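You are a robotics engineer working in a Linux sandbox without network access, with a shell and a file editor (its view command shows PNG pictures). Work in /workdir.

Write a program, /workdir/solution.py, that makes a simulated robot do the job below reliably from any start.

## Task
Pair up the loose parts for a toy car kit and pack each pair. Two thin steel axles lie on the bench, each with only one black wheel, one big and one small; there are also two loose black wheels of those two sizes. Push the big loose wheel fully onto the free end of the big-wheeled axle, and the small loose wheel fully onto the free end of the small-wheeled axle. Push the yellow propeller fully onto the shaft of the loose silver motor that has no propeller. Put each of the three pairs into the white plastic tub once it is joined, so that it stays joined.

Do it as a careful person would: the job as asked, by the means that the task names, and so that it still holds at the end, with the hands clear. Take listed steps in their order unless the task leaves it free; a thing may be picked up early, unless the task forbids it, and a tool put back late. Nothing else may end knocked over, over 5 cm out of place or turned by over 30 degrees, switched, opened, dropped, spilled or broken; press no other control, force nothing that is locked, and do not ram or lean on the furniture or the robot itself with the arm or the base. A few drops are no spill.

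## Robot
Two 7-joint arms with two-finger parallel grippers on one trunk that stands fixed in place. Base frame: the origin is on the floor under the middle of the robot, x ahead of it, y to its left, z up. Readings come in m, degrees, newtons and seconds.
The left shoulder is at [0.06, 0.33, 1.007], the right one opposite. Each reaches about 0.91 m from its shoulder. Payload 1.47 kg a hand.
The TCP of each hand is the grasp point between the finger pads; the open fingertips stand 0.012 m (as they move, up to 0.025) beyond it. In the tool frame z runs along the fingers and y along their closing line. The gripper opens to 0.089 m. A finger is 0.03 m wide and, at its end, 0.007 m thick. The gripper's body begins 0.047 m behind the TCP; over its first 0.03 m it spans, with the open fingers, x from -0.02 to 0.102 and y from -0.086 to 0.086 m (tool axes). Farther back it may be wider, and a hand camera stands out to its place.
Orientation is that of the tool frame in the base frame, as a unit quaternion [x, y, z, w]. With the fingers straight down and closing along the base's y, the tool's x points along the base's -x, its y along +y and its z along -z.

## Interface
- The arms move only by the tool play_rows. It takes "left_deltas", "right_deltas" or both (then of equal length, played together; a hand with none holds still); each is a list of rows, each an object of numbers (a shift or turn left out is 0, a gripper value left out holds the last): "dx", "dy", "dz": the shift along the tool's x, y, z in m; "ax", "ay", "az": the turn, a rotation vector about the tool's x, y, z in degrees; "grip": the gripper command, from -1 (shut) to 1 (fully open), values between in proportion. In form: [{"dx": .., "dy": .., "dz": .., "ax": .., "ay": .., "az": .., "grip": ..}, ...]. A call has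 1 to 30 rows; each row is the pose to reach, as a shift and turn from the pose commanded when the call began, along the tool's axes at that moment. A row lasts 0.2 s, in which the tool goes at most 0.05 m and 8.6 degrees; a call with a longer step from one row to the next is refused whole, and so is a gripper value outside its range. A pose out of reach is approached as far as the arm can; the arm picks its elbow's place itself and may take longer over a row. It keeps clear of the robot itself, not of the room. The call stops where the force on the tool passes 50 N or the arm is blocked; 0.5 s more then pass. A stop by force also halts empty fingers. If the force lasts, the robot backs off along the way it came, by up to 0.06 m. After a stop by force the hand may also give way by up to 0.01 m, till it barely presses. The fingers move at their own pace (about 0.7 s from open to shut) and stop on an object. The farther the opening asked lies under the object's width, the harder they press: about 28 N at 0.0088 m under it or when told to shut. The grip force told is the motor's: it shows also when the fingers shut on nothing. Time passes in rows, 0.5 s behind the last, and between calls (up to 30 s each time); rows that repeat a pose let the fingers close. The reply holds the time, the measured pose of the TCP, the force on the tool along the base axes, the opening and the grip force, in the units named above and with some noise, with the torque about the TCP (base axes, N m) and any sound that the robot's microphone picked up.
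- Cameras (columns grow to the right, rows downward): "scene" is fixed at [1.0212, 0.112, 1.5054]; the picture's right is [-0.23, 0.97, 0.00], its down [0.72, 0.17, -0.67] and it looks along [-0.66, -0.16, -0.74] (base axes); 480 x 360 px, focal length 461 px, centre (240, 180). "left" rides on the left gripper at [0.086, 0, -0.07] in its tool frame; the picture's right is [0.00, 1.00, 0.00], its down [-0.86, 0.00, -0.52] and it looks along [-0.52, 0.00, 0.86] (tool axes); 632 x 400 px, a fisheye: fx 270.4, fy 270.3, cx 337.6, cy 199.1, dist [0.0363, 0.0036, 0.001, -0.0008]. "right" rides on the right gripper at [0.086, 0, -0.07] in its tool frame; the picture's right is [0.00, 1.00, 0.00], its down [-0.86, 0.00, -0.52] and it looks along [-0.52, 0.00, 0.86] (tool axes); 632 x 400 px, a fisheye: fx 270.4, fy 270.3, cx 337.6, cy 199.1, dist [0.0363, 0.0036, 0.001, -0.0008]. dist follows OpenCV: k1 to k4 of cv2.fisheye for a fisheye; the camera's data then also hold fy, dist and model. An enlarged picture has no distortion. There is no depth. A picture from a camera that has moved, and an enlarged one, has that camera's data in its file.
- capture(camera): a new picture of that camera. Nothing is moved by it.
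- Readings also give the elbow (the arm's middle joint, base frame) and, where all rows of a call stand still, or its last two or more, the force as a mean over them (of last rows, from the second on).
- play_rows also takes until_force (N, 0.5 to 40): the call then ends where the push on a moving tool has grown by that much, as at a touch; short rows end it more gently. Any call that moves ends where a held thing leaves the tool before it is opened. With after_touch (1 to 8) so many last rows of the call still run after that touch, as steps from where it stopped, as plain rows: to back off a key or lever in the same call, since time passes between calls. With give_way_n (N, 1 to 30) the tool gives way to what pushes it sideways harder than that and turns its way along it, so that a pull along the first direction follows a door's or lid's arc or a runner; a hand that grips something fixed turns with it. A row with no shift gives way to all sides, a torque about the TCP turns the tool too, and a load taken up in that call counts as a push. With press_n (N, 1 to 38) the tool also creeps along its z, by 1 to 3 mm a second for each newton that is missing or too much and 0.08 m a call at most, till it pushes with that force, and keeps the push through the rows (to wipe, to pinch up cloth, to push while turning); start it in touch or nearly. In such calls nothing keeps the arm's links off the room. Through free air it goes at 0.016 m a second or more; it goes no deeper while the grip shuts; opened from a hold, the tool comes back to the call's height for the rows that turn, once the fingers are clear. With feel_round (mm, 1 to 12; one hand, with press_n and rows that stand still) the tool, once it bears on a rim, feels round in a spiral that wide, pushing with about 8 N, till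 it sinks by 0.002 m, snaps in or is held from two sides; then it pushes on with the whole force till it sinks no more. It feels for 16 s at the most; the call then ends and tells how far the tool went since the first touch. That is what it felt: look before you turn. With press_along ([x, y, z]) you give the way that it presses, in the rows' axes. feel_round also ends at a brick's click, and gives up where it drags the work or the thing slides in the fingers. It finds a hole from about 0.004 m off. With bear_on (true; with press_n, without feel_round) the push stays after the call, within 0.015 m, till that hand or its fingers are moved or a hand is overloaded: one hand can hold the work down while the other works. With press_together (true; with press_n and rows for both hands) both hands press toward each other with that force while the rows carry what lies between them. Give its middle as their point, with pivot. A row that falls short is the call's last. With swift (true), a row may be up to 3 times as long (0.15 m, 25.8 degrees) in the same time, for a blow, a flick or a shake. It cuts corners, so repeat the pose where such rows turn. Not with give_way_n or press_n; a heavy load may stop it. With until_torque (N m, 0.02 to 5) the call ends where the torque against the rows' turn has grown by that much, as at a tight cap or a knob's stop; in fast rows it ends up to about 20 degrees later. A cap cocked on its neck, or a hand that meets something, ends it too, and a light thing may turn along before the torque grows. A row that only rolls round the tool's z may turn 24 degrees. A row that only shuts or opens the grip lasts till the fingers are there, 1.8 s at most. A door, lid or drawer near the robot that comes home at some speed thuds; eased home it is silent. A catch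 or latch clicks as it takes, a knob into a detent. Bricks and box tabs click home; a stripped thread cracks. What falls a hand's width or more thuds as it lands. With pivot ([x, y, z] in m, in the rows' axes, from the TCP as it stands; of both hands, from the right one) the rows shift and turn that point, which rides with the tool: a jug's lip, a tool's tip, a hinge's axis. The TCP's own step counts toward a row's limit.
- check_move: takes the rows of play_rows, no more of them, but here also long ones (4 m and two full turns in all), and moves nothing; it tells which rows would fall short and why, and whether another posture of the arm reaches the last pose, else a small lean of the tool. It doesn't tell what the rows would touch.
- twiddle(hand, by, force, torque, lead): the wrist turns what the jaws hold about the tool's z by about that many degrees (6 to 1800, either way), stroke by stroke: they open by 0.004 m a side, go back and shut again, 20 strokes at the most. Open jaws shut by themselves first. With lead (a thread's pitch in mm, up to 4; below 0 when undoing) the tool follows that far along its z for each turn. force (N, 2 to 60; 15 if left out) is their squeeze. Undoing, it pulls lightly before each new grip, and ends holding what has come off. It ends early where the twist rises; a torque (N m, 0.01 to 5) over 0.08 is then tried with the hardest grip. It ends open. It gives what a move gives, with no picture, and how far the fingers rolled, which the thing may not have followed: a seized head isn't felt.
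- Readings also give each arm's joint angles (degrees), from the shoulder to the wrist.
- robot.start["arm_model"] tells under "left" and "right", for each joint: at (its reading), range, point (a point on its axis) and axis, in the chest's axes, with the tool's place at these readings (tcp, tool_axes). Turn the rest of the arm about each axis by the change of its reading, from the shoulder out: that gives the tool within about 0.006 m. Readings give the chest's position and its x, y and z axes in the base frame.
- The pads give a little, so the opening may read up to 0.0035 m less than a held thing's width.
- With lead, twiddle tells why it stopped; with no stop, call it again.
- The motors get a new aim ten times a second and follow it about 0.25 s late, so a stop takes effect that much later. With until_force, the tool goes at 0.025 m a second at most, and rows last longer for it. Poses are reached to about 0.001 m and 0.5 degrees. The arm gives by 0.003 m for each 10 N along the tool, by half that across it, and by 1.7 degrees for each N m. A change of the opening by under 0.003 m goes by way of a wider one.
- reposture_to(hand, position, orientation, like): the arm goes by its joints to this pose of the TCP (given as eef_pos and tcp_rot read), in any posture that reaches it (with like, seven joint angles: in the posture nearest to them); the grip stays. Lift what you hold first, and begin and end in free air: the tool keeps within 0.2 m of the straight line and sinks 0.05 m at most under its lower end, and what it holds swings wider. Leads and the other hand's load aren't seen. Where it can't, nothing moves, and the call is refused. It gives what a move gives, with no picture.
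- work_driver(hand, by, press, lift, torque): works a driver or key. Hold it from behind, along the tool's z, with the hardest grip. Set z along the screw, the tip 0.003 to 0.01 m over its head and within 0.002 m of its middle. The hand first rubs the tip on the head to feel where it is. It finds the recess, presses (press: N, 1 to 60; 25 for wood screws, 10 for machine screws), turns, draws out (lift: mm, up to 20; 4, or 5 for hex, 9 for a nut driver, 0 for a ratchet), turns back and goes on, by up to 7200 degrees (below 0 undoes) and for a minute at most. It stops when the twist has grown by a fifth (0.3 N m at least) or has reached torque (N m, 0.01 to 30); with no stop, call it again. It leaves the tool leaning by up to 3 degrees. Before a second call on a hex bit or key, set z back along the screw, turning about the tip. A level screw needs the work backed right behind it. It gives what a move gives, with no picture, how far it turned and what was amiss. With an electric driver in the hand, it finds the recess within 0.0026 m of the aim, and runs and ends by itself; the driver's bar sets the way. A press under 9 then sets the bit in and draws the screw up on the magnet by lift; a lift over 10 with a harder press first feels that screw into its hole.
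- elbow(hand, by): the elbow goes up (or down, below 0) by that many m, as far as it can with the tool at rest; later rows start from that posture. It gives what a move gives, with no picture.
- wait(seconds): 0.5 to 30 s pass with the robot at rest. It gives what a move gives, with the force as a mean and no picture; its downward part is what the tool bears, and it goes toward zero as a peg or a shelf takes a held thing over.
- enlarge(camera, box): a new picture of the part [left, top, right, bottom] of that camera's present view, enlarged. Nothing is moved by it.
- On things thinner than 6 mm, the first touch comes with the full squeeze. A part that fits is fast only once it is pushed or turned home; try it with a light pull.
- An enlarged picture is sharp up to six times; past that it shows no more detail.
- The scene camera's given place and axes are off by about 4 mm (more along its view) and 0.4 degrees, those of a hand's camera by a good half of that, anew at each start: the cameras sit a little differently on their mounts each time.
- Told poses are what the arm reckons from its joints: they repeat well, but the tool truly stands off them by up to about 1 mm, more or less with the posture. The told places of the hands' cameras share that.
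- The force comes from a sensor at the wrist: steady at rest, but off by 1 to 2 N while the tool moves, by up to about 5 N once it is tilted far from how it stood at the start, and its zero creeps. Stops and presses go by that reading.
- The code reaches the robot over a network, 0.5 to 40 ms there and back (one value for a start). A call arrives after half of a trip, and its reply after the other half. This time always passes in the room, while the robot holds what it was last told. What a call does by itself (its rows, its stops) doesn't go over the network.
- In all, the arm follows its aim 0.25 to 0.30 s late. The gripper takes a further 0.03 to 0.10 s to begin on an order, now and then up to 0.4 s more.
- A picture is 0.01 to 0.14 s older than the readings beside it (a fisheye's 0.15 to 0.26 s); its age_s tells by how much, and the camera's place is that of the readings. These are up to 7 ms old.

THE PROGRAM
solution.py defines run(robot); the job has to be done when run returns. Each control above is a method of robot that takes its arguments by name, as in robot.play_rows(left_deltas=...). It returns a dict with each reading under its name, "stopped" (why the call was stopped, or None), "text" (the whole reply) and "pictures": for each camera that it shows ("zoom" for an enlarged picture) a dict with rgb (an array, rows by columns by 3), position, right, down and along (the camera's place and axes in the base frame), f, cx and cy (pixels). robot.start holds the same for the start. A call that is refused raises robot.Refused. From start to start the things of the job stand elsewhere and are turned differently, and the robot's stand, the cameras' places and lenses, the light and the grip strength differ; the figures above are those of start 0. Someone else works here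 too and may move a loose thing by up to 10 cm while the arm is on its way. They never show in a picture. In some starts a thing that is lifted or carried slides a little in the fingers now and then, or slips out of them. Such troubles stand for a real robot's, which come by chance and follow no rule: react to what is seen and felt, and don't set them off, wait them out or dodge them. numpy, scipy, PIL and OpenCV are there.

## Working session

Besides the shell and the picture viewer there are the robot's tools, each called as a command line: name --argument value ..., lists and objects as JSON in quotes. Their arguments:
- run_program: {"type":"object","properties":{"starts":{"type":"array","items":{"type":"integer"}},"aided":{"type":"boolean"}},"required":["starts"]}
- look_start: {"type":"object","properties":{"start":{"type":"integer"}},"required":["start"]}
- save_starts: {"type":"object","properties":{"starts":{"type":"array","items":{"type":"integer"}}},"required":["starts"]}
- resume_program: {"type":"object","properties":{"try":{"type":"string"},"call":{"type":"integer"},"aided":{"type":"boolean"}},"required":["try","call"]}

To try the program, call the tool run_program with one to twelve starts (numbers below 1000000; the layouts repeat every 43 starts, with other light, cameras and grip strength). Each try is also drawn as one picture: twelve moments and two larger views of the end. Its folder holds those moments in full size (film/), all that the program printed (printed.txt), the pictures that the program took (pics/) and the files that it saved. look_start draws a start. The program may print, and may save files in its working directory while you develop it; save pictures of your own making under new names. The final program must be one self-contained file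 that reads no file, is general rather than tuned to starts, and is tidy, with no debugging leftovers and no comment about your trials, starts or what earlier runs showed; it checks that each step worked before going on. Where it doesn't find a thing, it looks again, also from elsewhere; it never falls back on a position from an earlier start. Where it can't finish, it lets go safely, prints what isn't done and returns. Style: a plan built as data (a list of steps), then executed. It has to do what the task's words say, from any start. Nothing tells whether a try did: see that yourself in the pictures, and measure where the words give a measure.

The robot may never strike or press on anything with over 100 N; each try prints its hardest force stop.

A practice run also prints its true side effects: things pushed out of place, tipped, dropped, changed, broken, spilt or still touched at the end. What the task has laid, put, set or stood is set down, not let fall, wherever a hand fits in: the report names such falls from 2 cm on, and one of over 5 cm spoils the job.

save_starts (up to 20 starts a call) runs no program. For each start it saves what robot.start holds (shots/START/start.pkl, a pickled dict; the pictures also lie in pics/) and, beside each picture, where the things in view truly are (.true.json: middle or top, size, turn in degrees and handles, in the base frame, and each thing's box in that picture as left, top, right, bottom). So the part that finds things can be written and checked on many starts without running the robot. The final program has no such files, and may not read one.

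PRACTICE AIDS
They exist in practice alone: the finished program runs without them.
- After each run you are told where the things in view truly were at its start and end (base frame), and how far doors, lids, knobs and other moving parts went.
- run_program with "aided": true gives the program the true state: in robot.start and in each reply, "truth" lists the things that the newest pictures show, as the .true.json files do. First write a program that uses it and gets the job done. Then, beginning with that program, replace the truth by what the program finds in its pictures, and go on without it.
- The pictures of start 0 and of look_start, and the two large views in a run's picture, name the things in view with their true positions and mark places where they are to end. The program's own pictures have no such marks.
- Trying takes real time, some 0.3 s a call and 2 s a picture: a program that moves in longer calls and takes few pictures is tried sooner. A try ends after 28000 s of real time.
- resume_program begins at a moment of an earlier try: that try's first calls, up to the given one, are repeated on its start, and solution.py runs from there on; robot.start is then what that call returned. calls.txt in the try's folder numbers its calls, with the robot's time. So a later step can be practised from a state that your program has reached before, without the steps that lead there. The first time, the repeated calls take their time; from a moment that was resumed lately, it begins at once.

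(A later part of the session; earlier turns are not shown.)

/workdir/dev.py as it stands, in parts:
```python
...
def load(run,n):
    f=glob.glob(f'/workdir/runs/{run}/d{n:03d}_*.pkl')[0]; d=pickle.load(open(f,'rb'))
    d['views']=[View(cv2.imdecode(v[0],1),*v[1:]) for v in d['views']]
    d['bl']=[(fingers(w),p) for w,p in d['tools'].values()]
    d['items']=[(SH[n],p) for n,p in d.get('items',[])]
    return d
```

View /workdir/tmp/m.png

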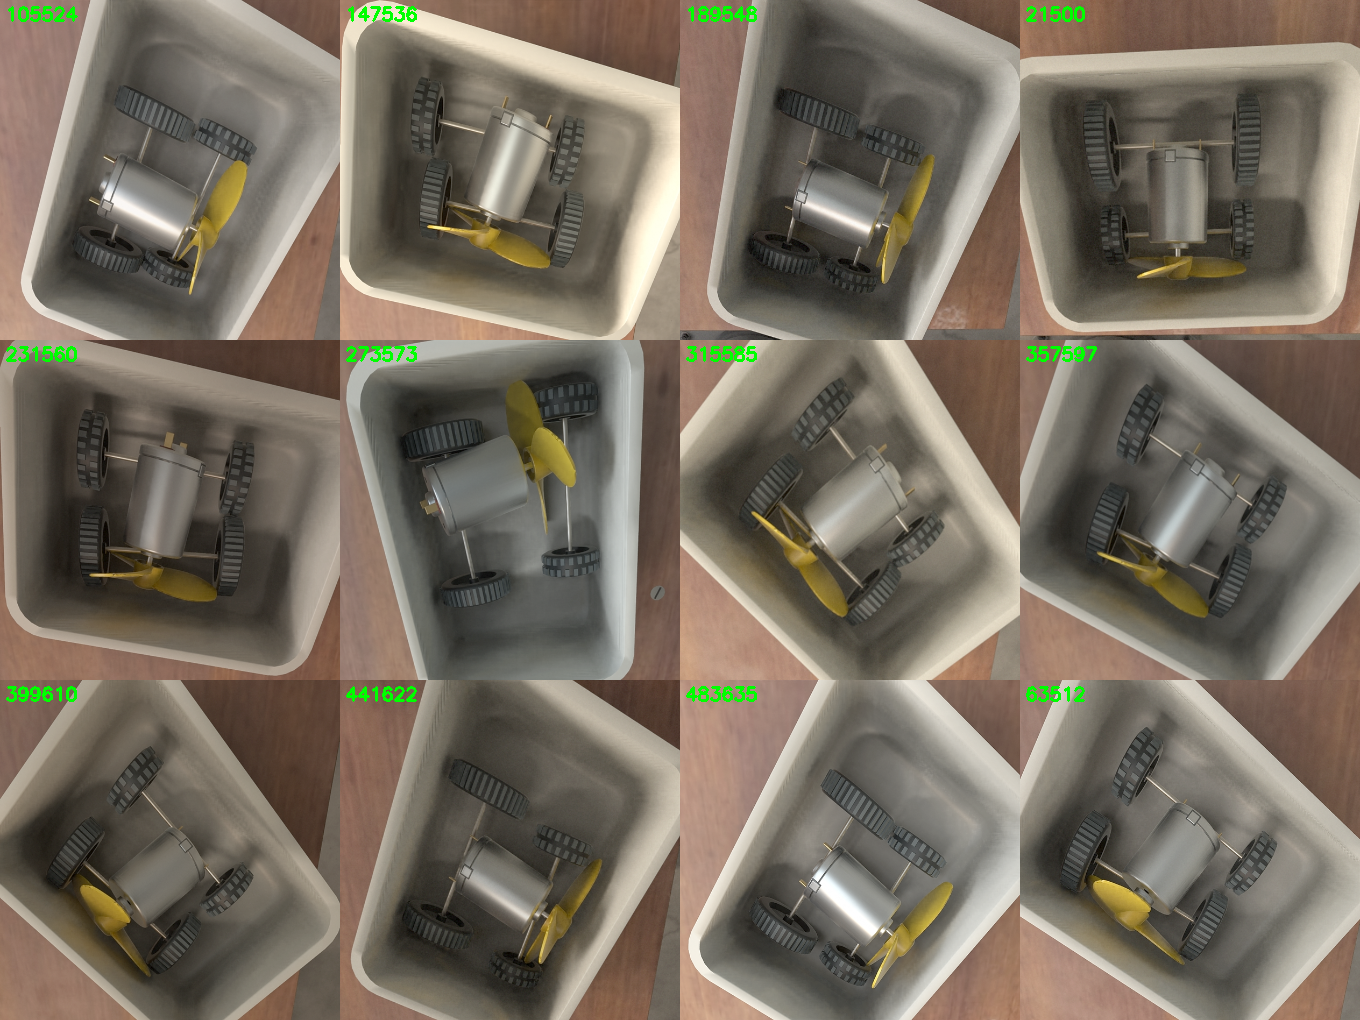

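run_program --starts '[30115,85028,139941,194855,249768,304681,359593,414506,469419,524331,579243,634155]'

```text
start 30115: the program ran to its end; ended at 405 s after 273 calls; force stops 0; side effects: none; picture: runs/041_start30115/film.png
truly, at the start (base frame, m): big wheel set middle [0.548, 0.15, 0.798], turned -90.0 degrees; tub for flat batteries middle [0.569, -0.236, 0.815], turned -147.0 degrees; small wheel set middle [0.598, -0.05, 0.794], turned -90.0 degrees; can motor middle [0.587, 0.27, 0.794], turned -90.0 degrees; small pull-off wheel middle [0.49, 0.25, 0.785], turned -90.0 degrees; big pull-off wheel middle [0.49, 0.03, 0.785], turned -90.0 degrees; yellow propeller middle [0.632, 0.055, 0.785], turned -90.0 degrees
truly, at the end (base frame, m): big wheel set middle [0.565, -0.219, 0.8], turned -59.0 degrees; tub for flat batteries middle [0.569, -0.236, 0.815], turned -147.0 degrees; small wheel set middle [0.587, -0.244, 0.796], turned -60.0 degrees; can motor middle [0.573, -0.228, 0.814], turned 29.0 degrees; yellow propeller middle [0.585, -0.251, 0.811], turned 35.0 degrees; big pull-off wheel middle [0.594, -0.201, 0.8], turned -59.0 degrees; small pull-off wheel middle [0.617, -0.226, 0.796], turned -60.0 degrees; kitchen scale tare button middle [0.729, -0.24, 0.799], slid to -0.0 (shut 0.0, open 0.002); front car wheels middle [0.754, 0.437, 0.794], turned to -0.1 degrees (shut 0.0, open 360.0); fan car middle [0.774, 0.417, 0.82], turned -139.0 degrees; vice screw bar middle [0.765, -0.6, 1.006], turned to 0.0 degrees (shut 0.0, open 200.0); rear car wheels middle [0.784, 0.411, 0.798], turned to -0.1 degrees (shut 0.0, open 360.0); pink car propeller middle [0.81, 0.391, 0.831], turned to -0.0 degrees (shut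 0.0, open 360.0)
truly, parts that move: red switch rocker turns from -12 (shut) to 12 (open) degrees: -12 at the start, -12 to -12 on the way, -12 at the end; battery test key slides from 0 (shut) to 3 (open) mm: -0 at the start, -0 to -0 on the way, -0 at the end; front car wheels turns from 0 (shut) to 360 (open) degrees: -0.1 at the start, -0.1 to -0.1 on the way, -0.1 at the end; pink car propeller turns from 0 (shut) to 360 (open) degrees: -0 at the start, -0 to -0 on the way, -0 at the end; rear car wheels turns from 0 (shut) to 360 (open) degrees: -0.1 at the start, -0.1 to -0.1 on the way, -0.1 at the end; tester needle turns from 0 (shut) to 80 (open) degrees: 0 at the start, 0 to 0 on the way, 0 at the end; kitchen scale tare button slides from 0 (shut) to 2 (open) mm: -0 at the start, -0 to -0 on the way, -0 at the end; vice screw bar turns from 0 (shut) to 200 (open) degrees: 0 at the start, 0 to 0 on the way, 0 at the end
join and pack the motor with propeller: the motor is no longer where it was
All three pairs are joined and lie in the tub.

start 85028: the program ran to its end; ended at 466 s after 306 calls; force stops 0; side effects: none; picture: runs/041_start85028/film.png
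truly, at the start (base frame, m): big wheel set middle [0.598, 0.1, 0.798], turned -90.0 degrees; tub for flat batteries middle [0.552, -0.259, 0.815], turned -121.0 degrees; small wheel set middle [0.647, -0.1, 0.794], turned -90.0 degrees; can motor middle [0.637, 0.22, 0.794], turned -90.0 degrees; small pull-off wheel middle [0.54, 0.2, 0.785], turned -90.0 degrees; big pull-off wheel middle [0.54, -0.02, 0.785], turned -90.0 degrees; yellow propeller middle [0.682, 0.005, 0.785], turned -90.0 degrees
truly, at the end (base frame, m): big wheel set middle [0.539, -0.252, 0.8], turned -27.0 degrees; tub for flat batteries middle [0.551, -0.262, 0.815], turned -122.0 degrees; small wheel set middle [0.571, -0.265, 0.796], turned -31.0 degrees; can motor middle [0.557, -0.255, 0.812], turned -124.0 degrees; yellow propeller middle [0.538, -0.237, 0.811], turned -121.0 degrees; big pull-off wheel middle [0.555, -0.221, 0.8], turned -27.0 degrees; small pull-off wheel middle [0.589, -0.235, 0.796], turned -32.0 degrees; kitchen scale tare button middle [0.779, -0.29, 0.799], slid to -0.0 (shut 0.0, open 0.002); battery clip middle [0.803, 0.399, 0.806], turned -139.0 degrees
truly, parts that move: red switch rocker turns from -12 (shut) to 12 (open) degrees: -12 at the start, -12 to -12 on the way, -12 at the end; front car wheels turns from 0 (shut) to 360 (open) degrees: -0.1 at the start, -0.1 to -0.1 on the way, -0.1 at the end; pink car propeller turns from 0 (shut) to 360 (open) degrees: -0 at the start, -0 to -0 on the way, -0 at the end; rear car wheels turns from 0 (shut) to 360 (open) degrees: -0.1 at the start, -0.1 to -0.1 on the way, -0.1 at the end; battery test key slides from 0 (shut) to 3 (open) mm: -0 at the start, -0 to -0 on the way, -0 at the end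; tester needle turns from 0 (shut) to 80 (open) degrees: 0 at the start, 0 to 0 on the way, 0 at the end; kitchen scale tare button slides from 0 (shut) to 2 (open) mm: -0 at the start, -0 to -0 on the way, -0 at the end; wired switch rocker turns from -12 (shut) to 12 (open) degrees: -12 at the start, -12 to -12 on the way, -12 at the end
join and pack the motor with propeller: stopped in row 13 (left hand): the held thing left the tool; the commanded pose is now the measured one
All three pairs are joined and lie in the tub.

start 139941: the program ran to its end; ended at 380 s after 244 calls; force stops 0; side effects: none; picture: runs/041_start139941/film.png
truly, at the start (base frame, m): big wheel set middle [0.598, 0.05, 0.798], turned -90.0 degrees; tub for flat batteries middle [0.659, -0.322, 0.815], turned -6.0 degrees; small wheel set middle [0.647, -0.15, 0.794], turned -90.0 degrees; can motor middle [0.637, 0.17, 0.794], turned -90.0 degrees; small pull-off wheel middle [0.54, 0.15, 0.785], turned -90.0 degrees; big pull-off wheel middle [0.54, -0.07, 0.785], turned -90.0 degrees
truly, at the end (base frame, m): big wheel set middle [0.661, -0.306, 0.8], turned 87.0 degrees; tub for flat batteries middle [0.663, -0.325, 0.815], turned -5.0 degrees; small wheel set middle [0.649, -0.351, 0.796], turned 86.0 degrees; can motor middle [0.655, -0.333, 0.804], turned -17.0 degrees; small pull-off wheel middle [0.615, -0.349, 0.796], turned -94.0 degrees; yellow propeller middle [0.65, -0.354, 0.819], turned -94.0 degrees; big pull-off wheel middle [0.627, -0.305, 0.8], turned 87.0 degrees; kitchen scale tare button middle [0.779, -0.34, 0.799], slid to -0.0 (shut 0.0, open 0.002); battery clip middle [0.803, 0.349, 0.806], turned -139.0 degrees
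truly, parts that move: front car wheels turns from 0 (shut) to 360 (open) degrees: -0.1 at the start, -0.1 to -0.1 on the way, -0.1 at the end; rear car wheels turns from 0 (shut) to 360 (open) degrees: -0.1 at the start, -0.1 to -0.1 on the way, -0.1 at the end; pink car propeller turns from 0 (shut) to 360 (open) degrees: -0 at the start, -0 to -0 on the way, -0 at the end; red switch rocker turns from -12 (shut) to 12 (open) degrees: -12 at the start, -12 to -12 on the way, -12 at the end; battery test key slides from 0 (shut) to 3 (open) mm: -0 at the start, -0 to -0 on the way, -0 at the end; kitchen scale tare button slides from 0 (shut) to 2 (open) mm: -0 at the start, -0 to -0 on the way, -0 at the end; tester needle turns from 0 (shut) to 80 (open) degrees: 0 at the start, 0 to 0 on the way, 0 at the end; wired switch rocker turns from -12 (shut) to 12 (open) degrees: -12 at the start, -12 to -12 on the way, -12 at the end
All three pairs are joined and lie in the tub.

start 194855: the program ran to its end; ended at 410 s after 251 calls; force stops 0; side effects: none; picture: runs/041_start194855/film.png
truly, at the start (base frame, m): big wheel set middle [0.648, 0.1, 0.798], turned -90.0 degrees; tub for flat batteries middle [0.693, -0.225, 0.815], turned -97.0 degrees; small wheel set middle [0.698, -0.1, 0.794], turned -90.0 degrees; can motor middle [0.687, 0.22, 0.794], turned -90.0 degrees; small pull-off wheel middle [0.59, 0.2, 0.785], turned -90.0 degrees; big pull-off wheel middle [0.59, -0.02, 0.785], turned -90.0 degrees
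truly, at the end (base frame, m): big wheel set middle [0.672, -0.218, 0.8], turned -3.0 degrees; tub for flat batteries middle [0.693, -0.225, 0.815], turned -97.0 degrees; small wheel set middle [0.711, -0.218, 0.796], turned -7.0 degrees; can motor middle [0.687, -0.217, 0.81], turned -100.0 degrees; yellow propeller middle [0.665, -0.213, 0.824], turned -154.0 degrees; big pull-off wheel middle [0.673, -0.183, 0.8], turned -3.0 degrees; small pull-off wheel middle [0.716, -0.184, 0.796], turned -7.0 degrees
truly, parts that move: red switch rocker turns from -12 (shut) to 12 (open) degrees: -12 at the start, -12 to -12 on the way, -12 at the end; front car wheels turns from 0 (shut) to 360 (open) degrees: -0.1 at the start, -0.1 to -0.1 on the way, -0.1 at the end; rear car wheels turns from 0 (shut) to 360 (open) degrees: -0.1 at the start, -0.1 to -0.1 on the way, -0.1 at the end; pink car propeller turns from 0 (shut) to 360 (open) degrees: -0 at the start, -0 to -0 on the way, -0 at the end; battery test key slides from 0 (shut) to 3 (open) mm: -0 at the start, -0 to -0 on the way, -0 at the end; kitchen scale tare button slides from 0 (shut) to 2 (open) mm: -0 at the start, -0 to -0 on the way, -0 at the end; wired switch rocker turns from -12 (shut) to 12 (open) degrees: -12 at the start, -12 to -12 on the way, -12 at the end; vice screw bar turns from 0 (shut) to 200 (open) degrees: 0 at the start, 0 to 0 on the way, 0 at the end
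All three pairs are joined and lie in the tub.

start 249768: the program ran to its end; ended at 384 s after 246 calls; force stops 0; side effects: none; picture: runs/041_start249768/film.png
truly, at the start (base frame, m): big wheel set middle [0.598, 0.05, 0.798], turned -90.0 degrees; tub for flat batteries middle [0.668, -0.288, 0.815], turned 87.0 degrees; small wheel set middle [0.648, -0.15, 0.794], turned -90.0 degrees; can motor middle [0.637, 0.17, 0.794], turned -90.0 degrees; small pull-off wheel middle [0.54, 0.15, 0.785], turned -90.0 degrees; big pull-off wheel middle [0.54, -0.07, 0.785], turned -90.0 degrees
truly, at the end (base frame, m): big wheel set middle [0.641, -0.288, 0.8], turned -3.0 degrees; tub for flat batteries middle [0.666, -0.288, 0.815], turned 87.0 degrees; small wheel set middle [0.695, -0.288, 0.796], turned -3.0 degrees; can motor middle [0.661, -0.283, 0.804], turned -51.0 degrees; yellow propeller middle [0.638, -0.282, 0.817], turned -93.0 degrees; big pull-off wheel middle [0.643, -0.253, 0.8], turned -3.0 degrees; small pull-off wheel middle [0.696, -0.254, 0.796], turned -3.0 degrees; kitchen scale tare button middle [0.779, -0.34, 0.799], slid to -0.0 (shut 0.0, open 0.002); battery clip middle [0.803, 0.349, 0.806], turned -139.0 degrees
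truly, parts that move: front car wheels turns from 0 (shut) to 360 (open) degrees: -0.1 at the start, -0.1 to -0.1 on the way, -0.1 at the end; rear car wheels turns from 0 (shut) to 360 (open) degrees: -0.1 at the start, -0.1 to -0.1 on the way, -0.1 at the end; pink car propeller turns from 0 (shut) to 360 (open) degrees: -0 at the start, -0 to -0 on the way, -0 at the end; red switch rocker turns from -12 (shut) to 12 (open) degrees: -12 at the start, -12 to -12 on the way, -12 at the end; battery test key slides from 0 (shut) to 3 (open) mm: -0 at the start, -0 to -0 on the way, -0 at the end; kitchen scale tare button slides from 0 (shut) to 2 (open) mm: -0 at the start, -0 to -0 on the way, -0 at the end; tester needle turns from 0 (shut) to 80 (open) degrees: 0 at the start, 0 to 0 on the way, 0 at the end; wired switch rocker turns from -12 (shut) to 12 (open) degrees: -12 at the start, -12 to -12 on the way, -12 at the end
All three pairs are joined and lie in the tub.

start 304681: the program ran to its end; ended at 462 s after 299 calls; force stops 0; side effects: none; picture: runs/041_start304681/film.png
truly, at the start (base frame, m): big wheel set middle [0.598, 0.05, 0.798], turned -90.0 degrees; tub for flat batteries middle [0.664, -0.338, 0.815], turned -173.0 degrees; small wheel set middle [0.647, -0.15, 0.794], turned -90.0 degrees; can motor middle [0.637, 0.17, 0.794], turned -90.0 degrees; small pull-off wheel middle [0.54, 0.15, 0.785], turned -90.0 degrees; big pull-off wheel middle [0.54, -0.07, 0.785], turned -90.0 degrees
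truly, at the end (base frame, m): big wheel set middle [0.674, -0.317, 0.8], turned 104.0 degrees; tub for flat batteries middle [0.664, -0.338, 0.815], turned -172.0 degrees; small wheel set middle [0.678, -0.363, 0.796], turned -85.0 degrees; can motor middle [0.685, -0.321, 0.814], turned 9.0 degrees; big pull-off wheel middle [0.641, -0.325, 0.8], turned 104.0 degrees; yellow propeller middle [0.685, -0.347, 0.811], turned 7.0 degrees; small pull-off wheel middle [0.712, -0.36, 0.796], turned -85.0 degrees; kitchen scale tare button middle [0.779, -0.34, 0.799], slid to -0.0 (shut 0.0, open 0.002); battery clip middle [0.803, 0.349, 0.806], turned -139.0 degrees
truly, parts that move: front car wheels turns from 0 (shut) to 360 (open) degrees: -0.1 at the start, -0.1 to -0.1 on the way, -0.1 at the end; rear car wheels turns from 0 (shut) to 360 (open) degrees: -0.1 at the start, -0.1 to -0.1 on the way, -0.1 at the end; pink car propeller turns from 0 (shut) to 360 (open) degrees: -0 at the start, -0 to -0 on the way, -0 at the end; red switch rocker turns from -12 (shut) to 12 (open) degrees: -12 at the start, -12 to -12 on the way, -12 at the end; battery test key slides from 0 (shut) to 3 (open) mm: -0 at the start, -0 to -0 on the way, -0 at the end; kitchen scale tare button slides from 0 (shut) to 2 (open) mm: -0 at the start, -0 to -0 on the way, -0 at the end; tester needle turns from 0 (shut) to 80 (open) degrees: 0 at the start, 0 to 0 on the way, 0 at the end; wired switch rocker turns from -12 (shut) to 12 (open) degrees: -12 at the start, -12 to -12 on the way, -12 at the end
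join and pack the motor with propeller: the left arm fell short
join and pack the motor with propeller: the motor is no longer where it was
All three pairs are joined and lie in the tub.

start 359593: the program ran to its end; ended at 387 s after 247 calls; force stops 0; side effects: none; picture: runs/041_start359593/film.png
truly, at the start (base frame, m): big wheel set middle [0.598, 0.15, 0.798], turned -90.0 degrees; tub for flat batteries middle [0.61, -0.213, 0.815], turned -95.0 degrees; small wheel set middle [0.647, -0.05, 0.794], turned -90.0 degrees; can motor middle [0.637, 0.27, 0.794], turned -90.0 degrees; small pull-off wheel middle [0.54, 0.25, 0.785], turned -90.0 degrees; big pull-off wheel middle [0.54, 0.03, 0.785], turned -90.0 degrees
truly, at the end (base frame, m): big wheel set middle [0.595, -0.218, 0.8], turned -1.0 degrees; tub for flat batteries middle [0.61, -0.213, 0.815], turned -95.0 degrees; small wheel set middle [0.63, -0.217, 0.796], turned -5.0 degrees; can motor middle [0.615, -0.211, 0.812], turned -96.0 degrees; yellow propeller middle [0.589, -0.204, 0.811], turned -91.0 degrees; big pull-off wheel middle [0.596, -0.183, 0.8], turned -1.0 degrees; small pull-off wheel middle [0.633, -0.182, 0.796], turned -5.0 degrees
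truly, parts that move: red switch rocker turns from -12 (shut) to 12 (open) degrees: -12 at the start, -12 to -12 on the way, -12 at the end; front car wheels turns from 0 (shut) to 360 (open) degrees: -0.1 at the start, -0.1 to -0.1 on the way, -0.1 at the end; rear car wheels turns from 0 (shut) to 360 (open) degrees: -0.1 at the start, -0.1 to -0.1 on the way, -0.1 at the end; pink car propeller turns from 0 (shut) to 360 (open) degrees: -0 at the start, -0 to -0 on the way, -0 at the end; battery test key slides from 0 (shut) to 3 (open) mm: -0 at the start, -0 to -0 on the way, -0 at the end; tester needle turns from 0 (shut) to 80 (open) degrees: 0 at the start, 0 to 0 on the way, 0 at the end; kitchen scale tare button slides from 0 (shut) to 2 (open) mm: -0 at the start, -0 to -0 on the way, -0 at the end; wired switch rocker turns from -12 (shut) to 12 (open) degrees: -12 at the start, -12 to -12 on the way, -12 at the end
All three pairs are joined and lie in the tub.

start 414506: the program ran to its end; ended at 389 s after 248 calls; force stops 0; side effects: none; picture: runs/041_start414506/film.png
truly, at the start (base frame, m): big wheel set middle [0.598, 0.05, 0.798], turned -90.0 degrees; tub for flat batteries middle [0.56, -0.257, 0.815], turned -40.0 degrees; small wheel set middle [0.647, -0.15, 0.794], turned -90.0 degrees; can motor middle [0.637, 0.17, 0.794], turned -90.0 degrees; big pull-off wheel middle [0.54, -0.07, 0.785], turned -90.0 degrees; small pull-off wheel middle [0.54, 0.15, 0.785], turned -90.0 degrees; yellow propeller middle [0.682, -0.045, 0.785], turned -90.0 degrees
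truly, at the end (base frame, m): big wheel set middle [0.569, -0.241, 0.8], turned 51.0 degrees; tub for flat batteries middle [0.56, -0.257, 0.815], turned -40.0 degrees; small wheel set middle [0.551, -0.269, 0.796], turned 52.0 degrees; can motor middle [0.557, -0.253, 0.814], turned -44.0 degrees; yellow propeller middle [0.539, -0.272, 0.818], turned -38.0 degrees; small pull-off wheel middle [0.524, -0.248, 0.796], turned 52.0 degrees; big pull-off wheel middle [0.542, -0.219, 0.8], turned 51.0 degrees; kitchen scale tare button middle [0.779, -0.34, 0.799], slid to -0.0 (shut 0.0, open 0.002); battery clip middle [0.803, 0.349, 0.806], turned -139.0 degrees
truly, parts that move: front car wheels turns from 0 (shut) to 360 (open) degrees: -0.1 at the start, -0.1 to -0.1 on the way, -0.1 at the end; rear car wheels turns from 0 (shut) to 360 (open) degrees: -0.1 at the start, -0.1 to -0.1 on the way, -0.1 at the end; pink car propeller turns from 0 (shut) to 360 (open) degrees: -0 at the start, -0 to -0 on the way, -0 at the end; red switch rocker turns from -12 (shut) to 12 (open) degrees: -12 at the start, -12 to -12 on the way, -12 at the end; battery test key slides from 0 (shut) to 3 (open) mm: -0 at the start, -0 to -0 on the way, -0 at the end; kitchen scale tare button slides from 0 (shut) to 2 (open) mm: -0 at the start, -0 to -0 on the way, -0 at the end; tester needle turns from 0 (shut) to 80 (open) degrees: 0 at the start, 0 to 0 on the way, 0 at the end; wired switch rocker turns from -12 (shut) to 12 (open) degrees: -12 at the start, -12 to -12 on the way, -12 at the end
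All three pairs are joined and lie in the tub.

start 469419: the program ran to its end; ended at 464 s after 289 calls; force stops 0; side effects: none; picture: runs/041_start469419/film.png
truly, at the start (base frame, m): big wheel set middle [0.598, 0.05, 0.798], turned -90.0 degrees; tub for flat batteries middle [0.646, -0.284, 0.815], turned 172.0 degrees; small wheel set middle [0.647, -0.15, 0.794], turned -90.0 degrees; can motor middle [0.637, 0.17, 0.794], turned -90.0 degrees; small pull-off wheel middle [0.54, 0.15, 0.785], turned -90.0 degrees; big pull-off wheel middle [0.54, -0.07, 0.785], turned -90.0 degrees
truly, at the end (base frame, m): big wheel set middle [0.644, -0.262, 0.8], turned 82.0 degrees; tub for flat batteries middle [0.646, -0.285, 0.815], turned 172.0 degrees; small wheel set middle [0.634, -0.31, 0.796], turned 82.0 degrees; can motor middle [0.64, -0.293, 0.804], turned 167.0 degrees; small pull-off wheel middle [0.6, -0.305, 0.796], turned -98.0 degrees; yellow propeller middle [0.636, -0.314, 0.82], turned -108.0 degrees; big pull-off wheel middle [0.61, -0.258, 0.8], turned 82.0 degrees; kitchen scale tare button middle [0.779, -0.34, 0.799], slid to -0.0 (shut 0.0, open 0.002); battery clip middle [0.803, 0.349, 0.806], turned -139.0 degrees
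truly, parts that move: front car wheels turns from 0 (shut) to 360 (open) degrees: -0.1 at the start, -0.1 to -0.1 on the way, -0.1 at the end; rear car wheels turns from 0 (shut) to 360 (open) degrees: -0.1 at the start, -0.1 to -0.1 on the way, -0.1 at the end; pink car propeller turns from 0 (shut) to 360 (open) degrees: -0 at the start, -0 to -0 on the way, -0 at the end; red switch rocker turns from -12 (shut) to 12 (open) degrees: -12 at the start, -12 to -12 on the way, -12 at the end; battery test key slides from 0 (shut) to 3 (open) mm: -0 at the start, -0 to -0 on the way, -0 at the end; kitchen scale tare button slides from 0 (shut) to 2 (open) mm: -0 at the start, -0 to -0 on the way, -0 at the end; tester needle turns from 0 (shut) to 80 (open) degrees: 0 at the start, 0 to 0 on the way, 0 at the end; wired switch rocker turns from -12 (shut) to 12 (open) degrees: -12 at the start, -12 to -12 on the way, -12 at the end
join and pack the motor with propeller: the motor is no longer where it was
All three pairs are joined and lie in the tub.

start 524331: the program ran to its end; ended at 429 s after 281 calls; force stops 0; side effects: none; picture: runs/041_start524331/film.png
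truly, at the start (base frame, m): big wheel set middle [0.598, 0.1, 0.798], turned -90.0 degrees; tub for flat batteries middle [0.638, -0.289, 0.815], turned 131.0 degrees; small wheel set middle [0.647, -0.1, 0.794], turned -90.0 degrees; can motor middle [0.637, 0.22, 0.794], turned -90.0 degrees; big pull-off wheel middle [0.54, -0.02, 0.785], turned -90.0 degrees; small pull-off wheel middle [0.54, 0.2, 0.785], turned -90.0 degrees; yellow propeller middle [0.682, 0.005, 0.785], turned -90.0 degrees
truly, at the end (base frame, m): big wheel set middle [0.653, -0.275, 0.8], turned 40.0 degrees; tub for flat batteries middle [0.637, -0.29, 0.815], turned 131.0 degrees; small wheel set middle [0.611, -0.301, 0.797], turned 43.0 degrees; can motor middle [0.629, -0.292, 0.803], turned 134.0 degrees; yellow propeller middle [0.608, -0.303, 0.814], turned -54.0 degrees; small pull-off wheel middle [0.587, -0.275, 0.796], turned -137.0 degrees; big pull-off wheel middle [0.631, -0.249, 0.8], turned 40.0 degrees; kitchen scale tare button middle [0.779, -0.29, 0.799], slid to -0.0 (shut 0.0, open 0.002); battery clip middle [0.803, 0.399, 0.806], turned -139.0 degrees
truly, parts that move: red switch rocker turns from -12 (shut) to 12 (open) degrees: -12 at the start, -12 to -12 on the way, -12 at the end; front car wheels turns from 0 (shut) to 360 (open) degrees: -0.1 at the start, -0.1 to -0.1 on the way, -0.1 at the end; pink car propeller turns from 0 (shut) to 360 (open) degrees: -0 at the start, -0 to -0 on the way, -0 at the end; rear car wheels turns from 0 (shut) to 360 (open) degrees: -0.1 at the start, -0.1 to -0.1 on the way, -0.1 at the end; battery test key slides from 0 (shut) to 3 (open) mm: -0 at the start, -0 to -0 on the way, -0 at the end; tester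 needle turns from 0 (shut) to 80 (open) degrees: 0 at the start, 0 to 0 on the way, 0 at the end; kitchen scale tare button slides from 0 (shut) to 2 (open) mm: -0 at the start, -0 to -0 on the way, -0 at the end; wired switch rocker turns from -12 (shut) to 12 (open) degrees: -12 at the start, -12 to -12 on the way, -12 at the end
join and pack the motor with propeller: the motor is no longer where it was
All three pairs are joined and lie in the tub.

start 579243: the program ran to its end; ended at 387 s after 248 calls; force stops 0; side effects: none; picture: runs/041_start579243/film.png
truly, at the start (base frame, m): big wheel set middle [0.598, 0.05, 0.798], turned -90.0 degrees; tub for flat batteries middle [0.638, -0.3, 0.815], turned 96.0 degrees; small wheel set middle [0.648, -0.15, 0.794], turned -90.0 degrees; can motor middle [0.637, 0.17, 0.794], turned -90.0 degrees; small pull-off wheel middle [0.54, 0.15, 0.785], turned -90.0 degrees; big pull-off wheel middle [0.54, -0.07, 0.785], turned -90.0 degrees
truly, at the end (base frame, m): big wheel set middle [0.655, -0.293, 0.8], turned 5.0 degrees; tub for flat batteries middle [0.638, -0.3, 0.815], turned 96.0 degrees; small wheel set middle [0.61, -0.29, 0.796], turned 8.0 degrees; can motor middle [0.629, -0.293, 0.804], turned -99.0 degrees; yellow propeller middle [0.607, -0.297, 0.819], turned 147.0 degrees; small pull-off wheel middle [0.605, -0.256, 0.796], turned 8.0 degrees; big pull-off wheel middle [0.651, -0.259, 0.8], turned 5.0 degrees; kitchen scale tare button middle [0.779, -0.34, 0.799], slid to -0.0 (shut 0.0, open 0.002); battery clip middle [0.803, 0.349, 0.806], turned -139.0 degrees
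truly, parts that move: front car wheels turns from 0 (shut) to 360 (open) degrees: -0.1 at the start, -0.1 to -0.1 on the way, -0.1 at the end; rear car wheels turns from 0 (shut) to 360 (open) degrees: -0.1 at the start, -0.1 to -0.1 on the way, -0.1 at the end; pink car propeller turns from 0 (shut) to 360 (open) degrees: -0 at the start, -0 to -0 on the way, -0 at the end; red switch rocker turns from -12 (shut) to 12 (open) degrees: -12 at the start, -12 to -12 on the way, -12 at the end; battery test key slides from 0 (shut) to 3 (open) mm: -0 at the start, -0 to -0 on the way, -0 at the end; kitchen scale tare button slides from 0 (shut) to 2 (open) mm: -0 at the start, -0 to -0 on the way, -0 at the end; tester needle turns from 0 (shut) to 80 (open) degrees: 0 at the start, 0 to 0 on the way, 0 at the end; wired switch rocker turns from -12 (shut) to 12 (open) degrees: -12 at the start, -12 to -12 on the way, -12 at the end
All three pairs are joined and lie in the tub.

start 634155: the program ran to its end; ended at 361 s after 238 calls; force stops 0; side effects: none; picture: runs/041_start634155/film.png
truly, at the start (base frame, m): big wheel set middle [0.598, 0.15, 0.798], turned -90.0 degrees; tub for flat batteries middle [0.67, -0.239, 0.815], turned -164.0 degrees; small wheel set middle [0.648, -0.05, 0.794], turned -90.0 degrees; can motor middle [0.637, 0.27, 0.794], turned -90.0 degrees; big pull-off wheel middle [0.54, 0.03, 0.785], turned -90.0 degrees; small pull-off wheel middle [0.54, 0.25, 0.785], turned -90.0 degrees; yellow propeller middle [0.682, 0.055, 0.785], turned -90.0 degrees
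truly, at the end (base frame, m): big wheel set middle [0.671, -0.223, 0.8], turned -76.0 degrees; tub for flat batteries middle [0.67, -0.239, 0.815], turned -164.0 degrees; small wheel set middle [0.682, -0.254, 0.796], turned 104.0 degrees; can motor middle [0.676, -0.235, 0.815], turned 19.0 degrees; small pull-off wheel middle [0.648, -0.262, 0.796], turned 104.0 degrees; yellow propeller middle [0.681, -0.26, 0.811], turned 51.0 degrees; big pull-off wheel middle [0.704, -0.214, 0.8], turned -76.0 degrees
truly, parts that move: front car wheels turns from 0 (shut) to 360 (open) degrees: -0.1 at the start, -0.1 to -0.1 on the way, -0.1 at the end; pink car propeller turns from 0 (shut) to 360 (open) degrees: -0 at the start, -0 to -0 on the way, -0 at the end; rear car wheels turns from 0 (shut) to 360 (open) degrees: -0.1 at the start, -0.1 to -0.1 on the way, -0.1 at the end; battery test key slides from 0 (shut) to 3 (open) mm: -0 at the start, -0 to -0 on the way, -0 at the end; tester needle turns from 0 (shut) to 80 (open) degrees: 0 at the start, 0 to 0 on the way, 0 at the end; red switch rocker turns from -12 (shut) to 12 (open) degrees: -12 at the start, -12 to -12 on the way, -12 at the end; kitchen scale tare button slides from 0 (shut) to 2 (open) mm: -0 at the start, -0 to -0 on the way, -0 at the end; wired switch rocker turns from -12 (shut) to 12 (open) degrees: -12 at the start, -12 to -12 on the way, -12 at the end
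All three pairs are joined and lie in the tub.
```

```bash
cd /workdir && cat > tmp/v3.py <<'EOF'
import numpy as np
D={30115:((569,-236,-147),(565,-219,800),(594,-201,800),(587,-244,796),(617,-226,796),(573,-228,814),(585,-251,811)),
85028:((551,-262,-122),(539,-252,800),(555,-221,800),(571,-265,796),(589,-235,796),(557,-255,812),(538,-237,811)),
139941:((663,-325,-5),(661,-306,800),(627,-305,800),(649,-351,796),(615,-349,796),(655,-333,804),(650,-354,819)),
194855:((693,-225,-97),(672,-218,800),(673,-183,800),(711,-218,796),(716,-184,796),(687,-217,810),(665,-213,824)),
249768:((666,-288,87),(641,-288,800),(643,-253,800),(695,-288,796),(696,-254,796),(661,-283,804),(638,-282,817)),
304681:((664,-338,-172),(674,-317,800),(641,-325,800),(678,-363,796),(712,-360,796),(685,-321,814),(685,-347,811)),
359593:((610,-213,-95),(595,-218,800),(596,-183,800),(630,-217,796),(633,-182,796),(615,-211,812),(589,-204,811)),
414506:((560,-257,-40),(569,-241,800),(542,-219,800),(551,-269,796),(524,-248,796),(557,-253,814),(539,-272,818)),
469419:((646,-285,172),(644,-262,800),(610,-258,800),(634,-310,796),(600,-305,796),(640,-293,804),(636,-314,820)),
524331:((637,-290,131),(653,-275,800),(631,-249,800),(611,-301,797),(587,-275,796),(629,-292,803),(608,-303,814)),
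579243:((638,-300,96),(655,-293,800),(651,-259,800),(610,-290,796),(605,-256,796),(629,-293,804),(607,-297,819)),
634155:((670,-239,-164),(671,-223,800),(704,-214,800),(682,-254,796),(648,-262,796),(676,-235,815),(681,-260,811))}
for k,(t,*p) in D.items():
    p=np.array(p,float); a=np.radians(t[2]); R=np.array([[np.cos(a),np.sin(a)],[-np.sin(a),np.cos(a)]])
    l=np.nanmax(np.abs((p[:,:2]-t[:2])@R.T),0)
    print(k,np.linalg.norm(p[::2]-p[1::2],axis=1).round(1),l.round(),np.nanmax(p[:,2]))
EOF
python - < tmp/v3.py; sed -n 168,232p runs/041_start304681/calls.txt | awk '{printf "%s:%s:%s ", $1,$2,substr($4,1,4)}'; cat > tmp/t.py <<'EOF'
import cv2,glob,numpy as np,json
fs=sorted(glob.glob('runs/041_start304681/pics/*.png'))
fs=[f for f in fs if int(f.split('/')[-1][:3])>=195][:10]
ims=[]
print()
for f in fs:
    im=cv2.resize(cv2.imread(f),(280,280)); cv2.putText(im,f.split('/')[-1],(5,20),0,0.6,(0,255,0),2); ims.append(im); print(f.split('/')[-1],json.load(open(f[:-3]+'json'))['position'])
cv2.imwrite('tmp/m.png',np.vstack([np.hstack(ims[:5]),np.hstack(ims[5:])]))
EOF
python - < tmp/t.py
```

```text
30115 [34.1 35.  26.1] [46. 21.] 814.0
85028 [34.9 35.  26.2] [43. 24.] 812.0
139941 [34.  34.1 26.3] [46. 30.] 819.0
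194855 [35.  34.4 26.4] [43. 29.] 824.0
249768 [35.1 34.  26.4] [36. 29.] 817.0
304681 [34.  34.1 26.2] [44. 28.] 814.0
359593 [35.  35.1 26.9] [33. 22.] 812.0
414506 [34.8 34.2 26.5] [38. 25.] 818.0
469419 [34.2 34.4 26.7] [43. 30.] 820.0
524331 [34.1 35.4 26.1] [44. 30.] 814.0
579243 [34.2 34.4 26.9] [47. 31.] 819.0
634155 [34.2 34.9 25.8] [40. 23.] 815.0
168:261.5:play 169:263.3:play 170:264.1:play 171:265.3:play 172:266.1:play 173:268.5:repo 174:269.9:play 175:270.6:play 176:272.5:repo 177:273.2:play 178:273.2:capt 179:274.2:enla 180:274.4:enla 181:276.5:repo 182:277.2:play 183:279.7:repo 184:281.3:play 185:281.3:capt 186:282.5:enla 187:284.3:repo 188:285.0:play 189:287.7:repo 190:288.5:play 191:288.5:enla 192:290.1:play 193:291.8:play 194:291.8:enla 195:293.3:play 196:296.6:play 197:297.6:play 198:298.3:play 199:299.5:play 200:300.5:play 201:305.5:play 202:306.8:play 203:307.8:play 204:313.4:repo 205:314.2:play 206:314.2:enla 207:316.0:play 208:317.5:play 209:317.5:enla 210:322.7:play 211:323.4:play 212:324.4:play 213:327.5:play 214:328.4:play 215:330.2:play 216:331.2:play 217:336.6:repo 218:337.6:play 219:339.5:play 220:340.2:play 221:345.8:repo 222:347.0:play 223:347.7:play 224:348.5:play 225:351.0:repo 226:352.6:play 227:352.6:capt 228:353.7:enla 229:353.9:enla 230:356.3:repo 231:357.0:play 232:359.5:repo 
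209_left.png [0.4566, 0.147, 1.1109]
210_zoom.png [0.4566, 0.1469, 1.1109]
211_zoom.png [0.4566, 0.147, 1.1108]
216_right.png [0.4571, -0.147, 1.1098]
217_zoom.png [0.4571, -0.147, 1.1098]
223_zoom.png [0.5699, -0.0231, 0.9891]
226_zoom.png [0.5835, -0.0275, 0.8828]
239_zoom.png [0.6129, -0.0373, 0.9938]
243_zoom.png [0.6214, -0.023, 0.8993]
262_left.png [0.4566, 0.1472, 1.1112]
```

View /workdir/tmp/m.png

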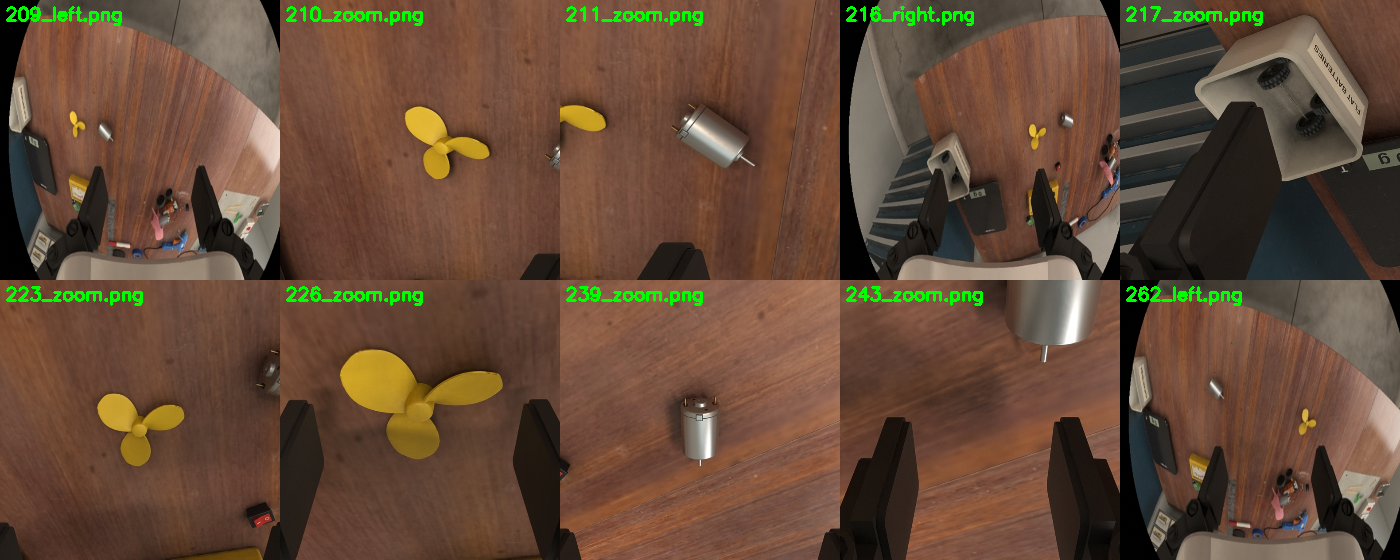

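```bash
cd /workdir && cp solution.py tmp/solution_040.py && sed -n 152,170p runs/041_start304681/calls.txt | awk '{printf "%s:%s:%s ", $1,$2,substr($4,1,4)}'
```

```text
152:239.2:play 153:239.2:enla 154:239.3:enla 155:242.1:repo 156:242.9:play 157:246.2:repo 158:246.9:play 159:246.9:enla 160:248.3:play 161:249.9:play 162:249.9:enla 163:252.9:play 164:253.9:play 165:254.8:play 166:256.0:play 167:260.1:play 168:261.5:play 169:263.3:play 170:264.1:play 
```

```bash
cd /workdir && cat > solution.py <<'EOF'
def run(robot):
    s=robot.start
    print(s['text'][:700])
    print(s.get('arm_model',{}).get('left',{}).get('range'))
EOF
```

```text
(no output)
```

resume_program --try "041_start304681" --call 167 --aided true

```text
start 304681: the program ran to its end; ended at 260 s after 0 calls; force stops 0; side effects: motor is still touched; picture: runs/042_start304681/film.png
truly, at the start (base frame, m): big wheel set middle [0.598, 0.05, 0.798], turned -90.0 degrees; tub for flat batteries middle [0.664, -0.338, 0.815], turned -173.0 degrees; small wheel set middle [0.647, -0.15, 0.794], turned -90.0 degrees; can motor middle [0.637, 0.17, 0.794], turned -90.0 degrees; small pull-off wheel middle [0.54, 0.15, 0.785], turned -90.0 degrees; big pull-off wheel middle [0.54, -0.07, 0.785], turned -90.0 degrees
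truly, at the end (base frame, m): big wheel set middle [0.656, -0.322, 0.8], turned 98.0 degrees; tub for flat batteries middle [0.664, -0.338, 0.815], turned -173.0 degrees; small wheel set middle [0.678, -0.355, 0.796], turned -83.0 degrees; can motor middle [0.669, 0.059, 0.794], turned 152.0 degrees; yellow propeller middle [0.682, -0.045, 0.785], turned -90.0 degrees; red rocker switch middle [0.792, 0.035, 0.787], turned -75.0 degrees; battery tester middle [0.88, -0.03, 0.795], turned -90.0 degrees; big pull-off wheel middle [0.621, -0.327, 0.8], turned 98.0 degrees; pink car propeller middle [0.86, 0.291, 0.831], turned to -0.0 degrees (shut 0.0, open 360.0); rear car wheels middle [0.834, 0.31, 0.798], turned to -0.1 degrees (shut 0.0, open 360.0); fan car middle [0.824, 0.317, 0.82], turned -139.0 degrees; block battery middle [0.981, 0.029, 0.788], turned -76.0 degrees; front car wheels middle [0.804, 0.337, 0.794], turned to -0.1 degrees (shut 0.0, open 360.0); block battery middle [0.988, -0.012, 0.788], turned -98.0 degrees; old block battery middle [0.979, -0.088, 0.788], turned -59.0 degrees; small pull-off wheel middle [0.713, -0.35, 0.796], turned -83.0 degrees
truly, parts that move: front car wheels turns from 0 (shut) to 360 (open) degrees: -0.1 at the start, -0.1 to -0.1 on the way, -0.1 at the end; rear car wheels turns from 0 (shut) to 360 (open) degrees: -0.1 at the start, -0.1 to -0.1 on the way, -0.1 at the end; pink car propeller turns from 0 (shut) to 360 (open) degrees: -0 at the start, -0 to -0 on the way, -0 at the end; vice screw bar turns from 0 (shut) to 200 (open) degrees: 0 at the start, 0 to 0 on the way, 0 at the end; vice jaw slides from 0 (shut) to 80 (open) mm: 0 at the start, 0 to 0 on the way, 0 at the end
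time: 260.1
left_eef_pos: [0.664, 0.0465, 0.8319]
left_tcp_rot: [-0.503, 0.864, -0.001, 0.005]
left_force: [0.2, 2.4, 12.9]
left_ft_torque: [0.01, 0.12, 0.03]
left_width: 0.0
left_gripper_force: 22.8
left_joint angles: [11.1, 49.3, 22.4, 70.1, -19.3, 63.7, -84.8]
left_elbow: [0.305, 0.2621, 1.1608]
right_eef_pos: [0.3999, -0.3804, 1.0005]
right_tcp_rot: [0.707, 0.707, 0.001, 0.001]
right_force: [0.2, 0.1, 0.3]
right_ft_torque: [-0.03, 0.03, 0.0]
right_width: 0.0889
right_gripper_force: 0.2
right_joint angles: [-8.7, -26.0, 0.2, 136.3, 0.1, 69.5, -98.5]
right_elbow: [-0.0201, -0.3181, 1.2931]
left joints allow a turn about the tool's z of: [100.0, -290.0]
chest position: [-0.0001, -0.0002, 1.
[[-175.0, 175.0], [-116.0, 118.0], [-175.0, 175.0], [-3.0, 181.0], [-175.0, 175.0], [-95.0, 178.0], [-175.0, 175.0]]
```

```bash
cd /workdir && cp tmp/solution_040.py solution.py; wc -l solution.py
```

```text
1651 solution.py
```

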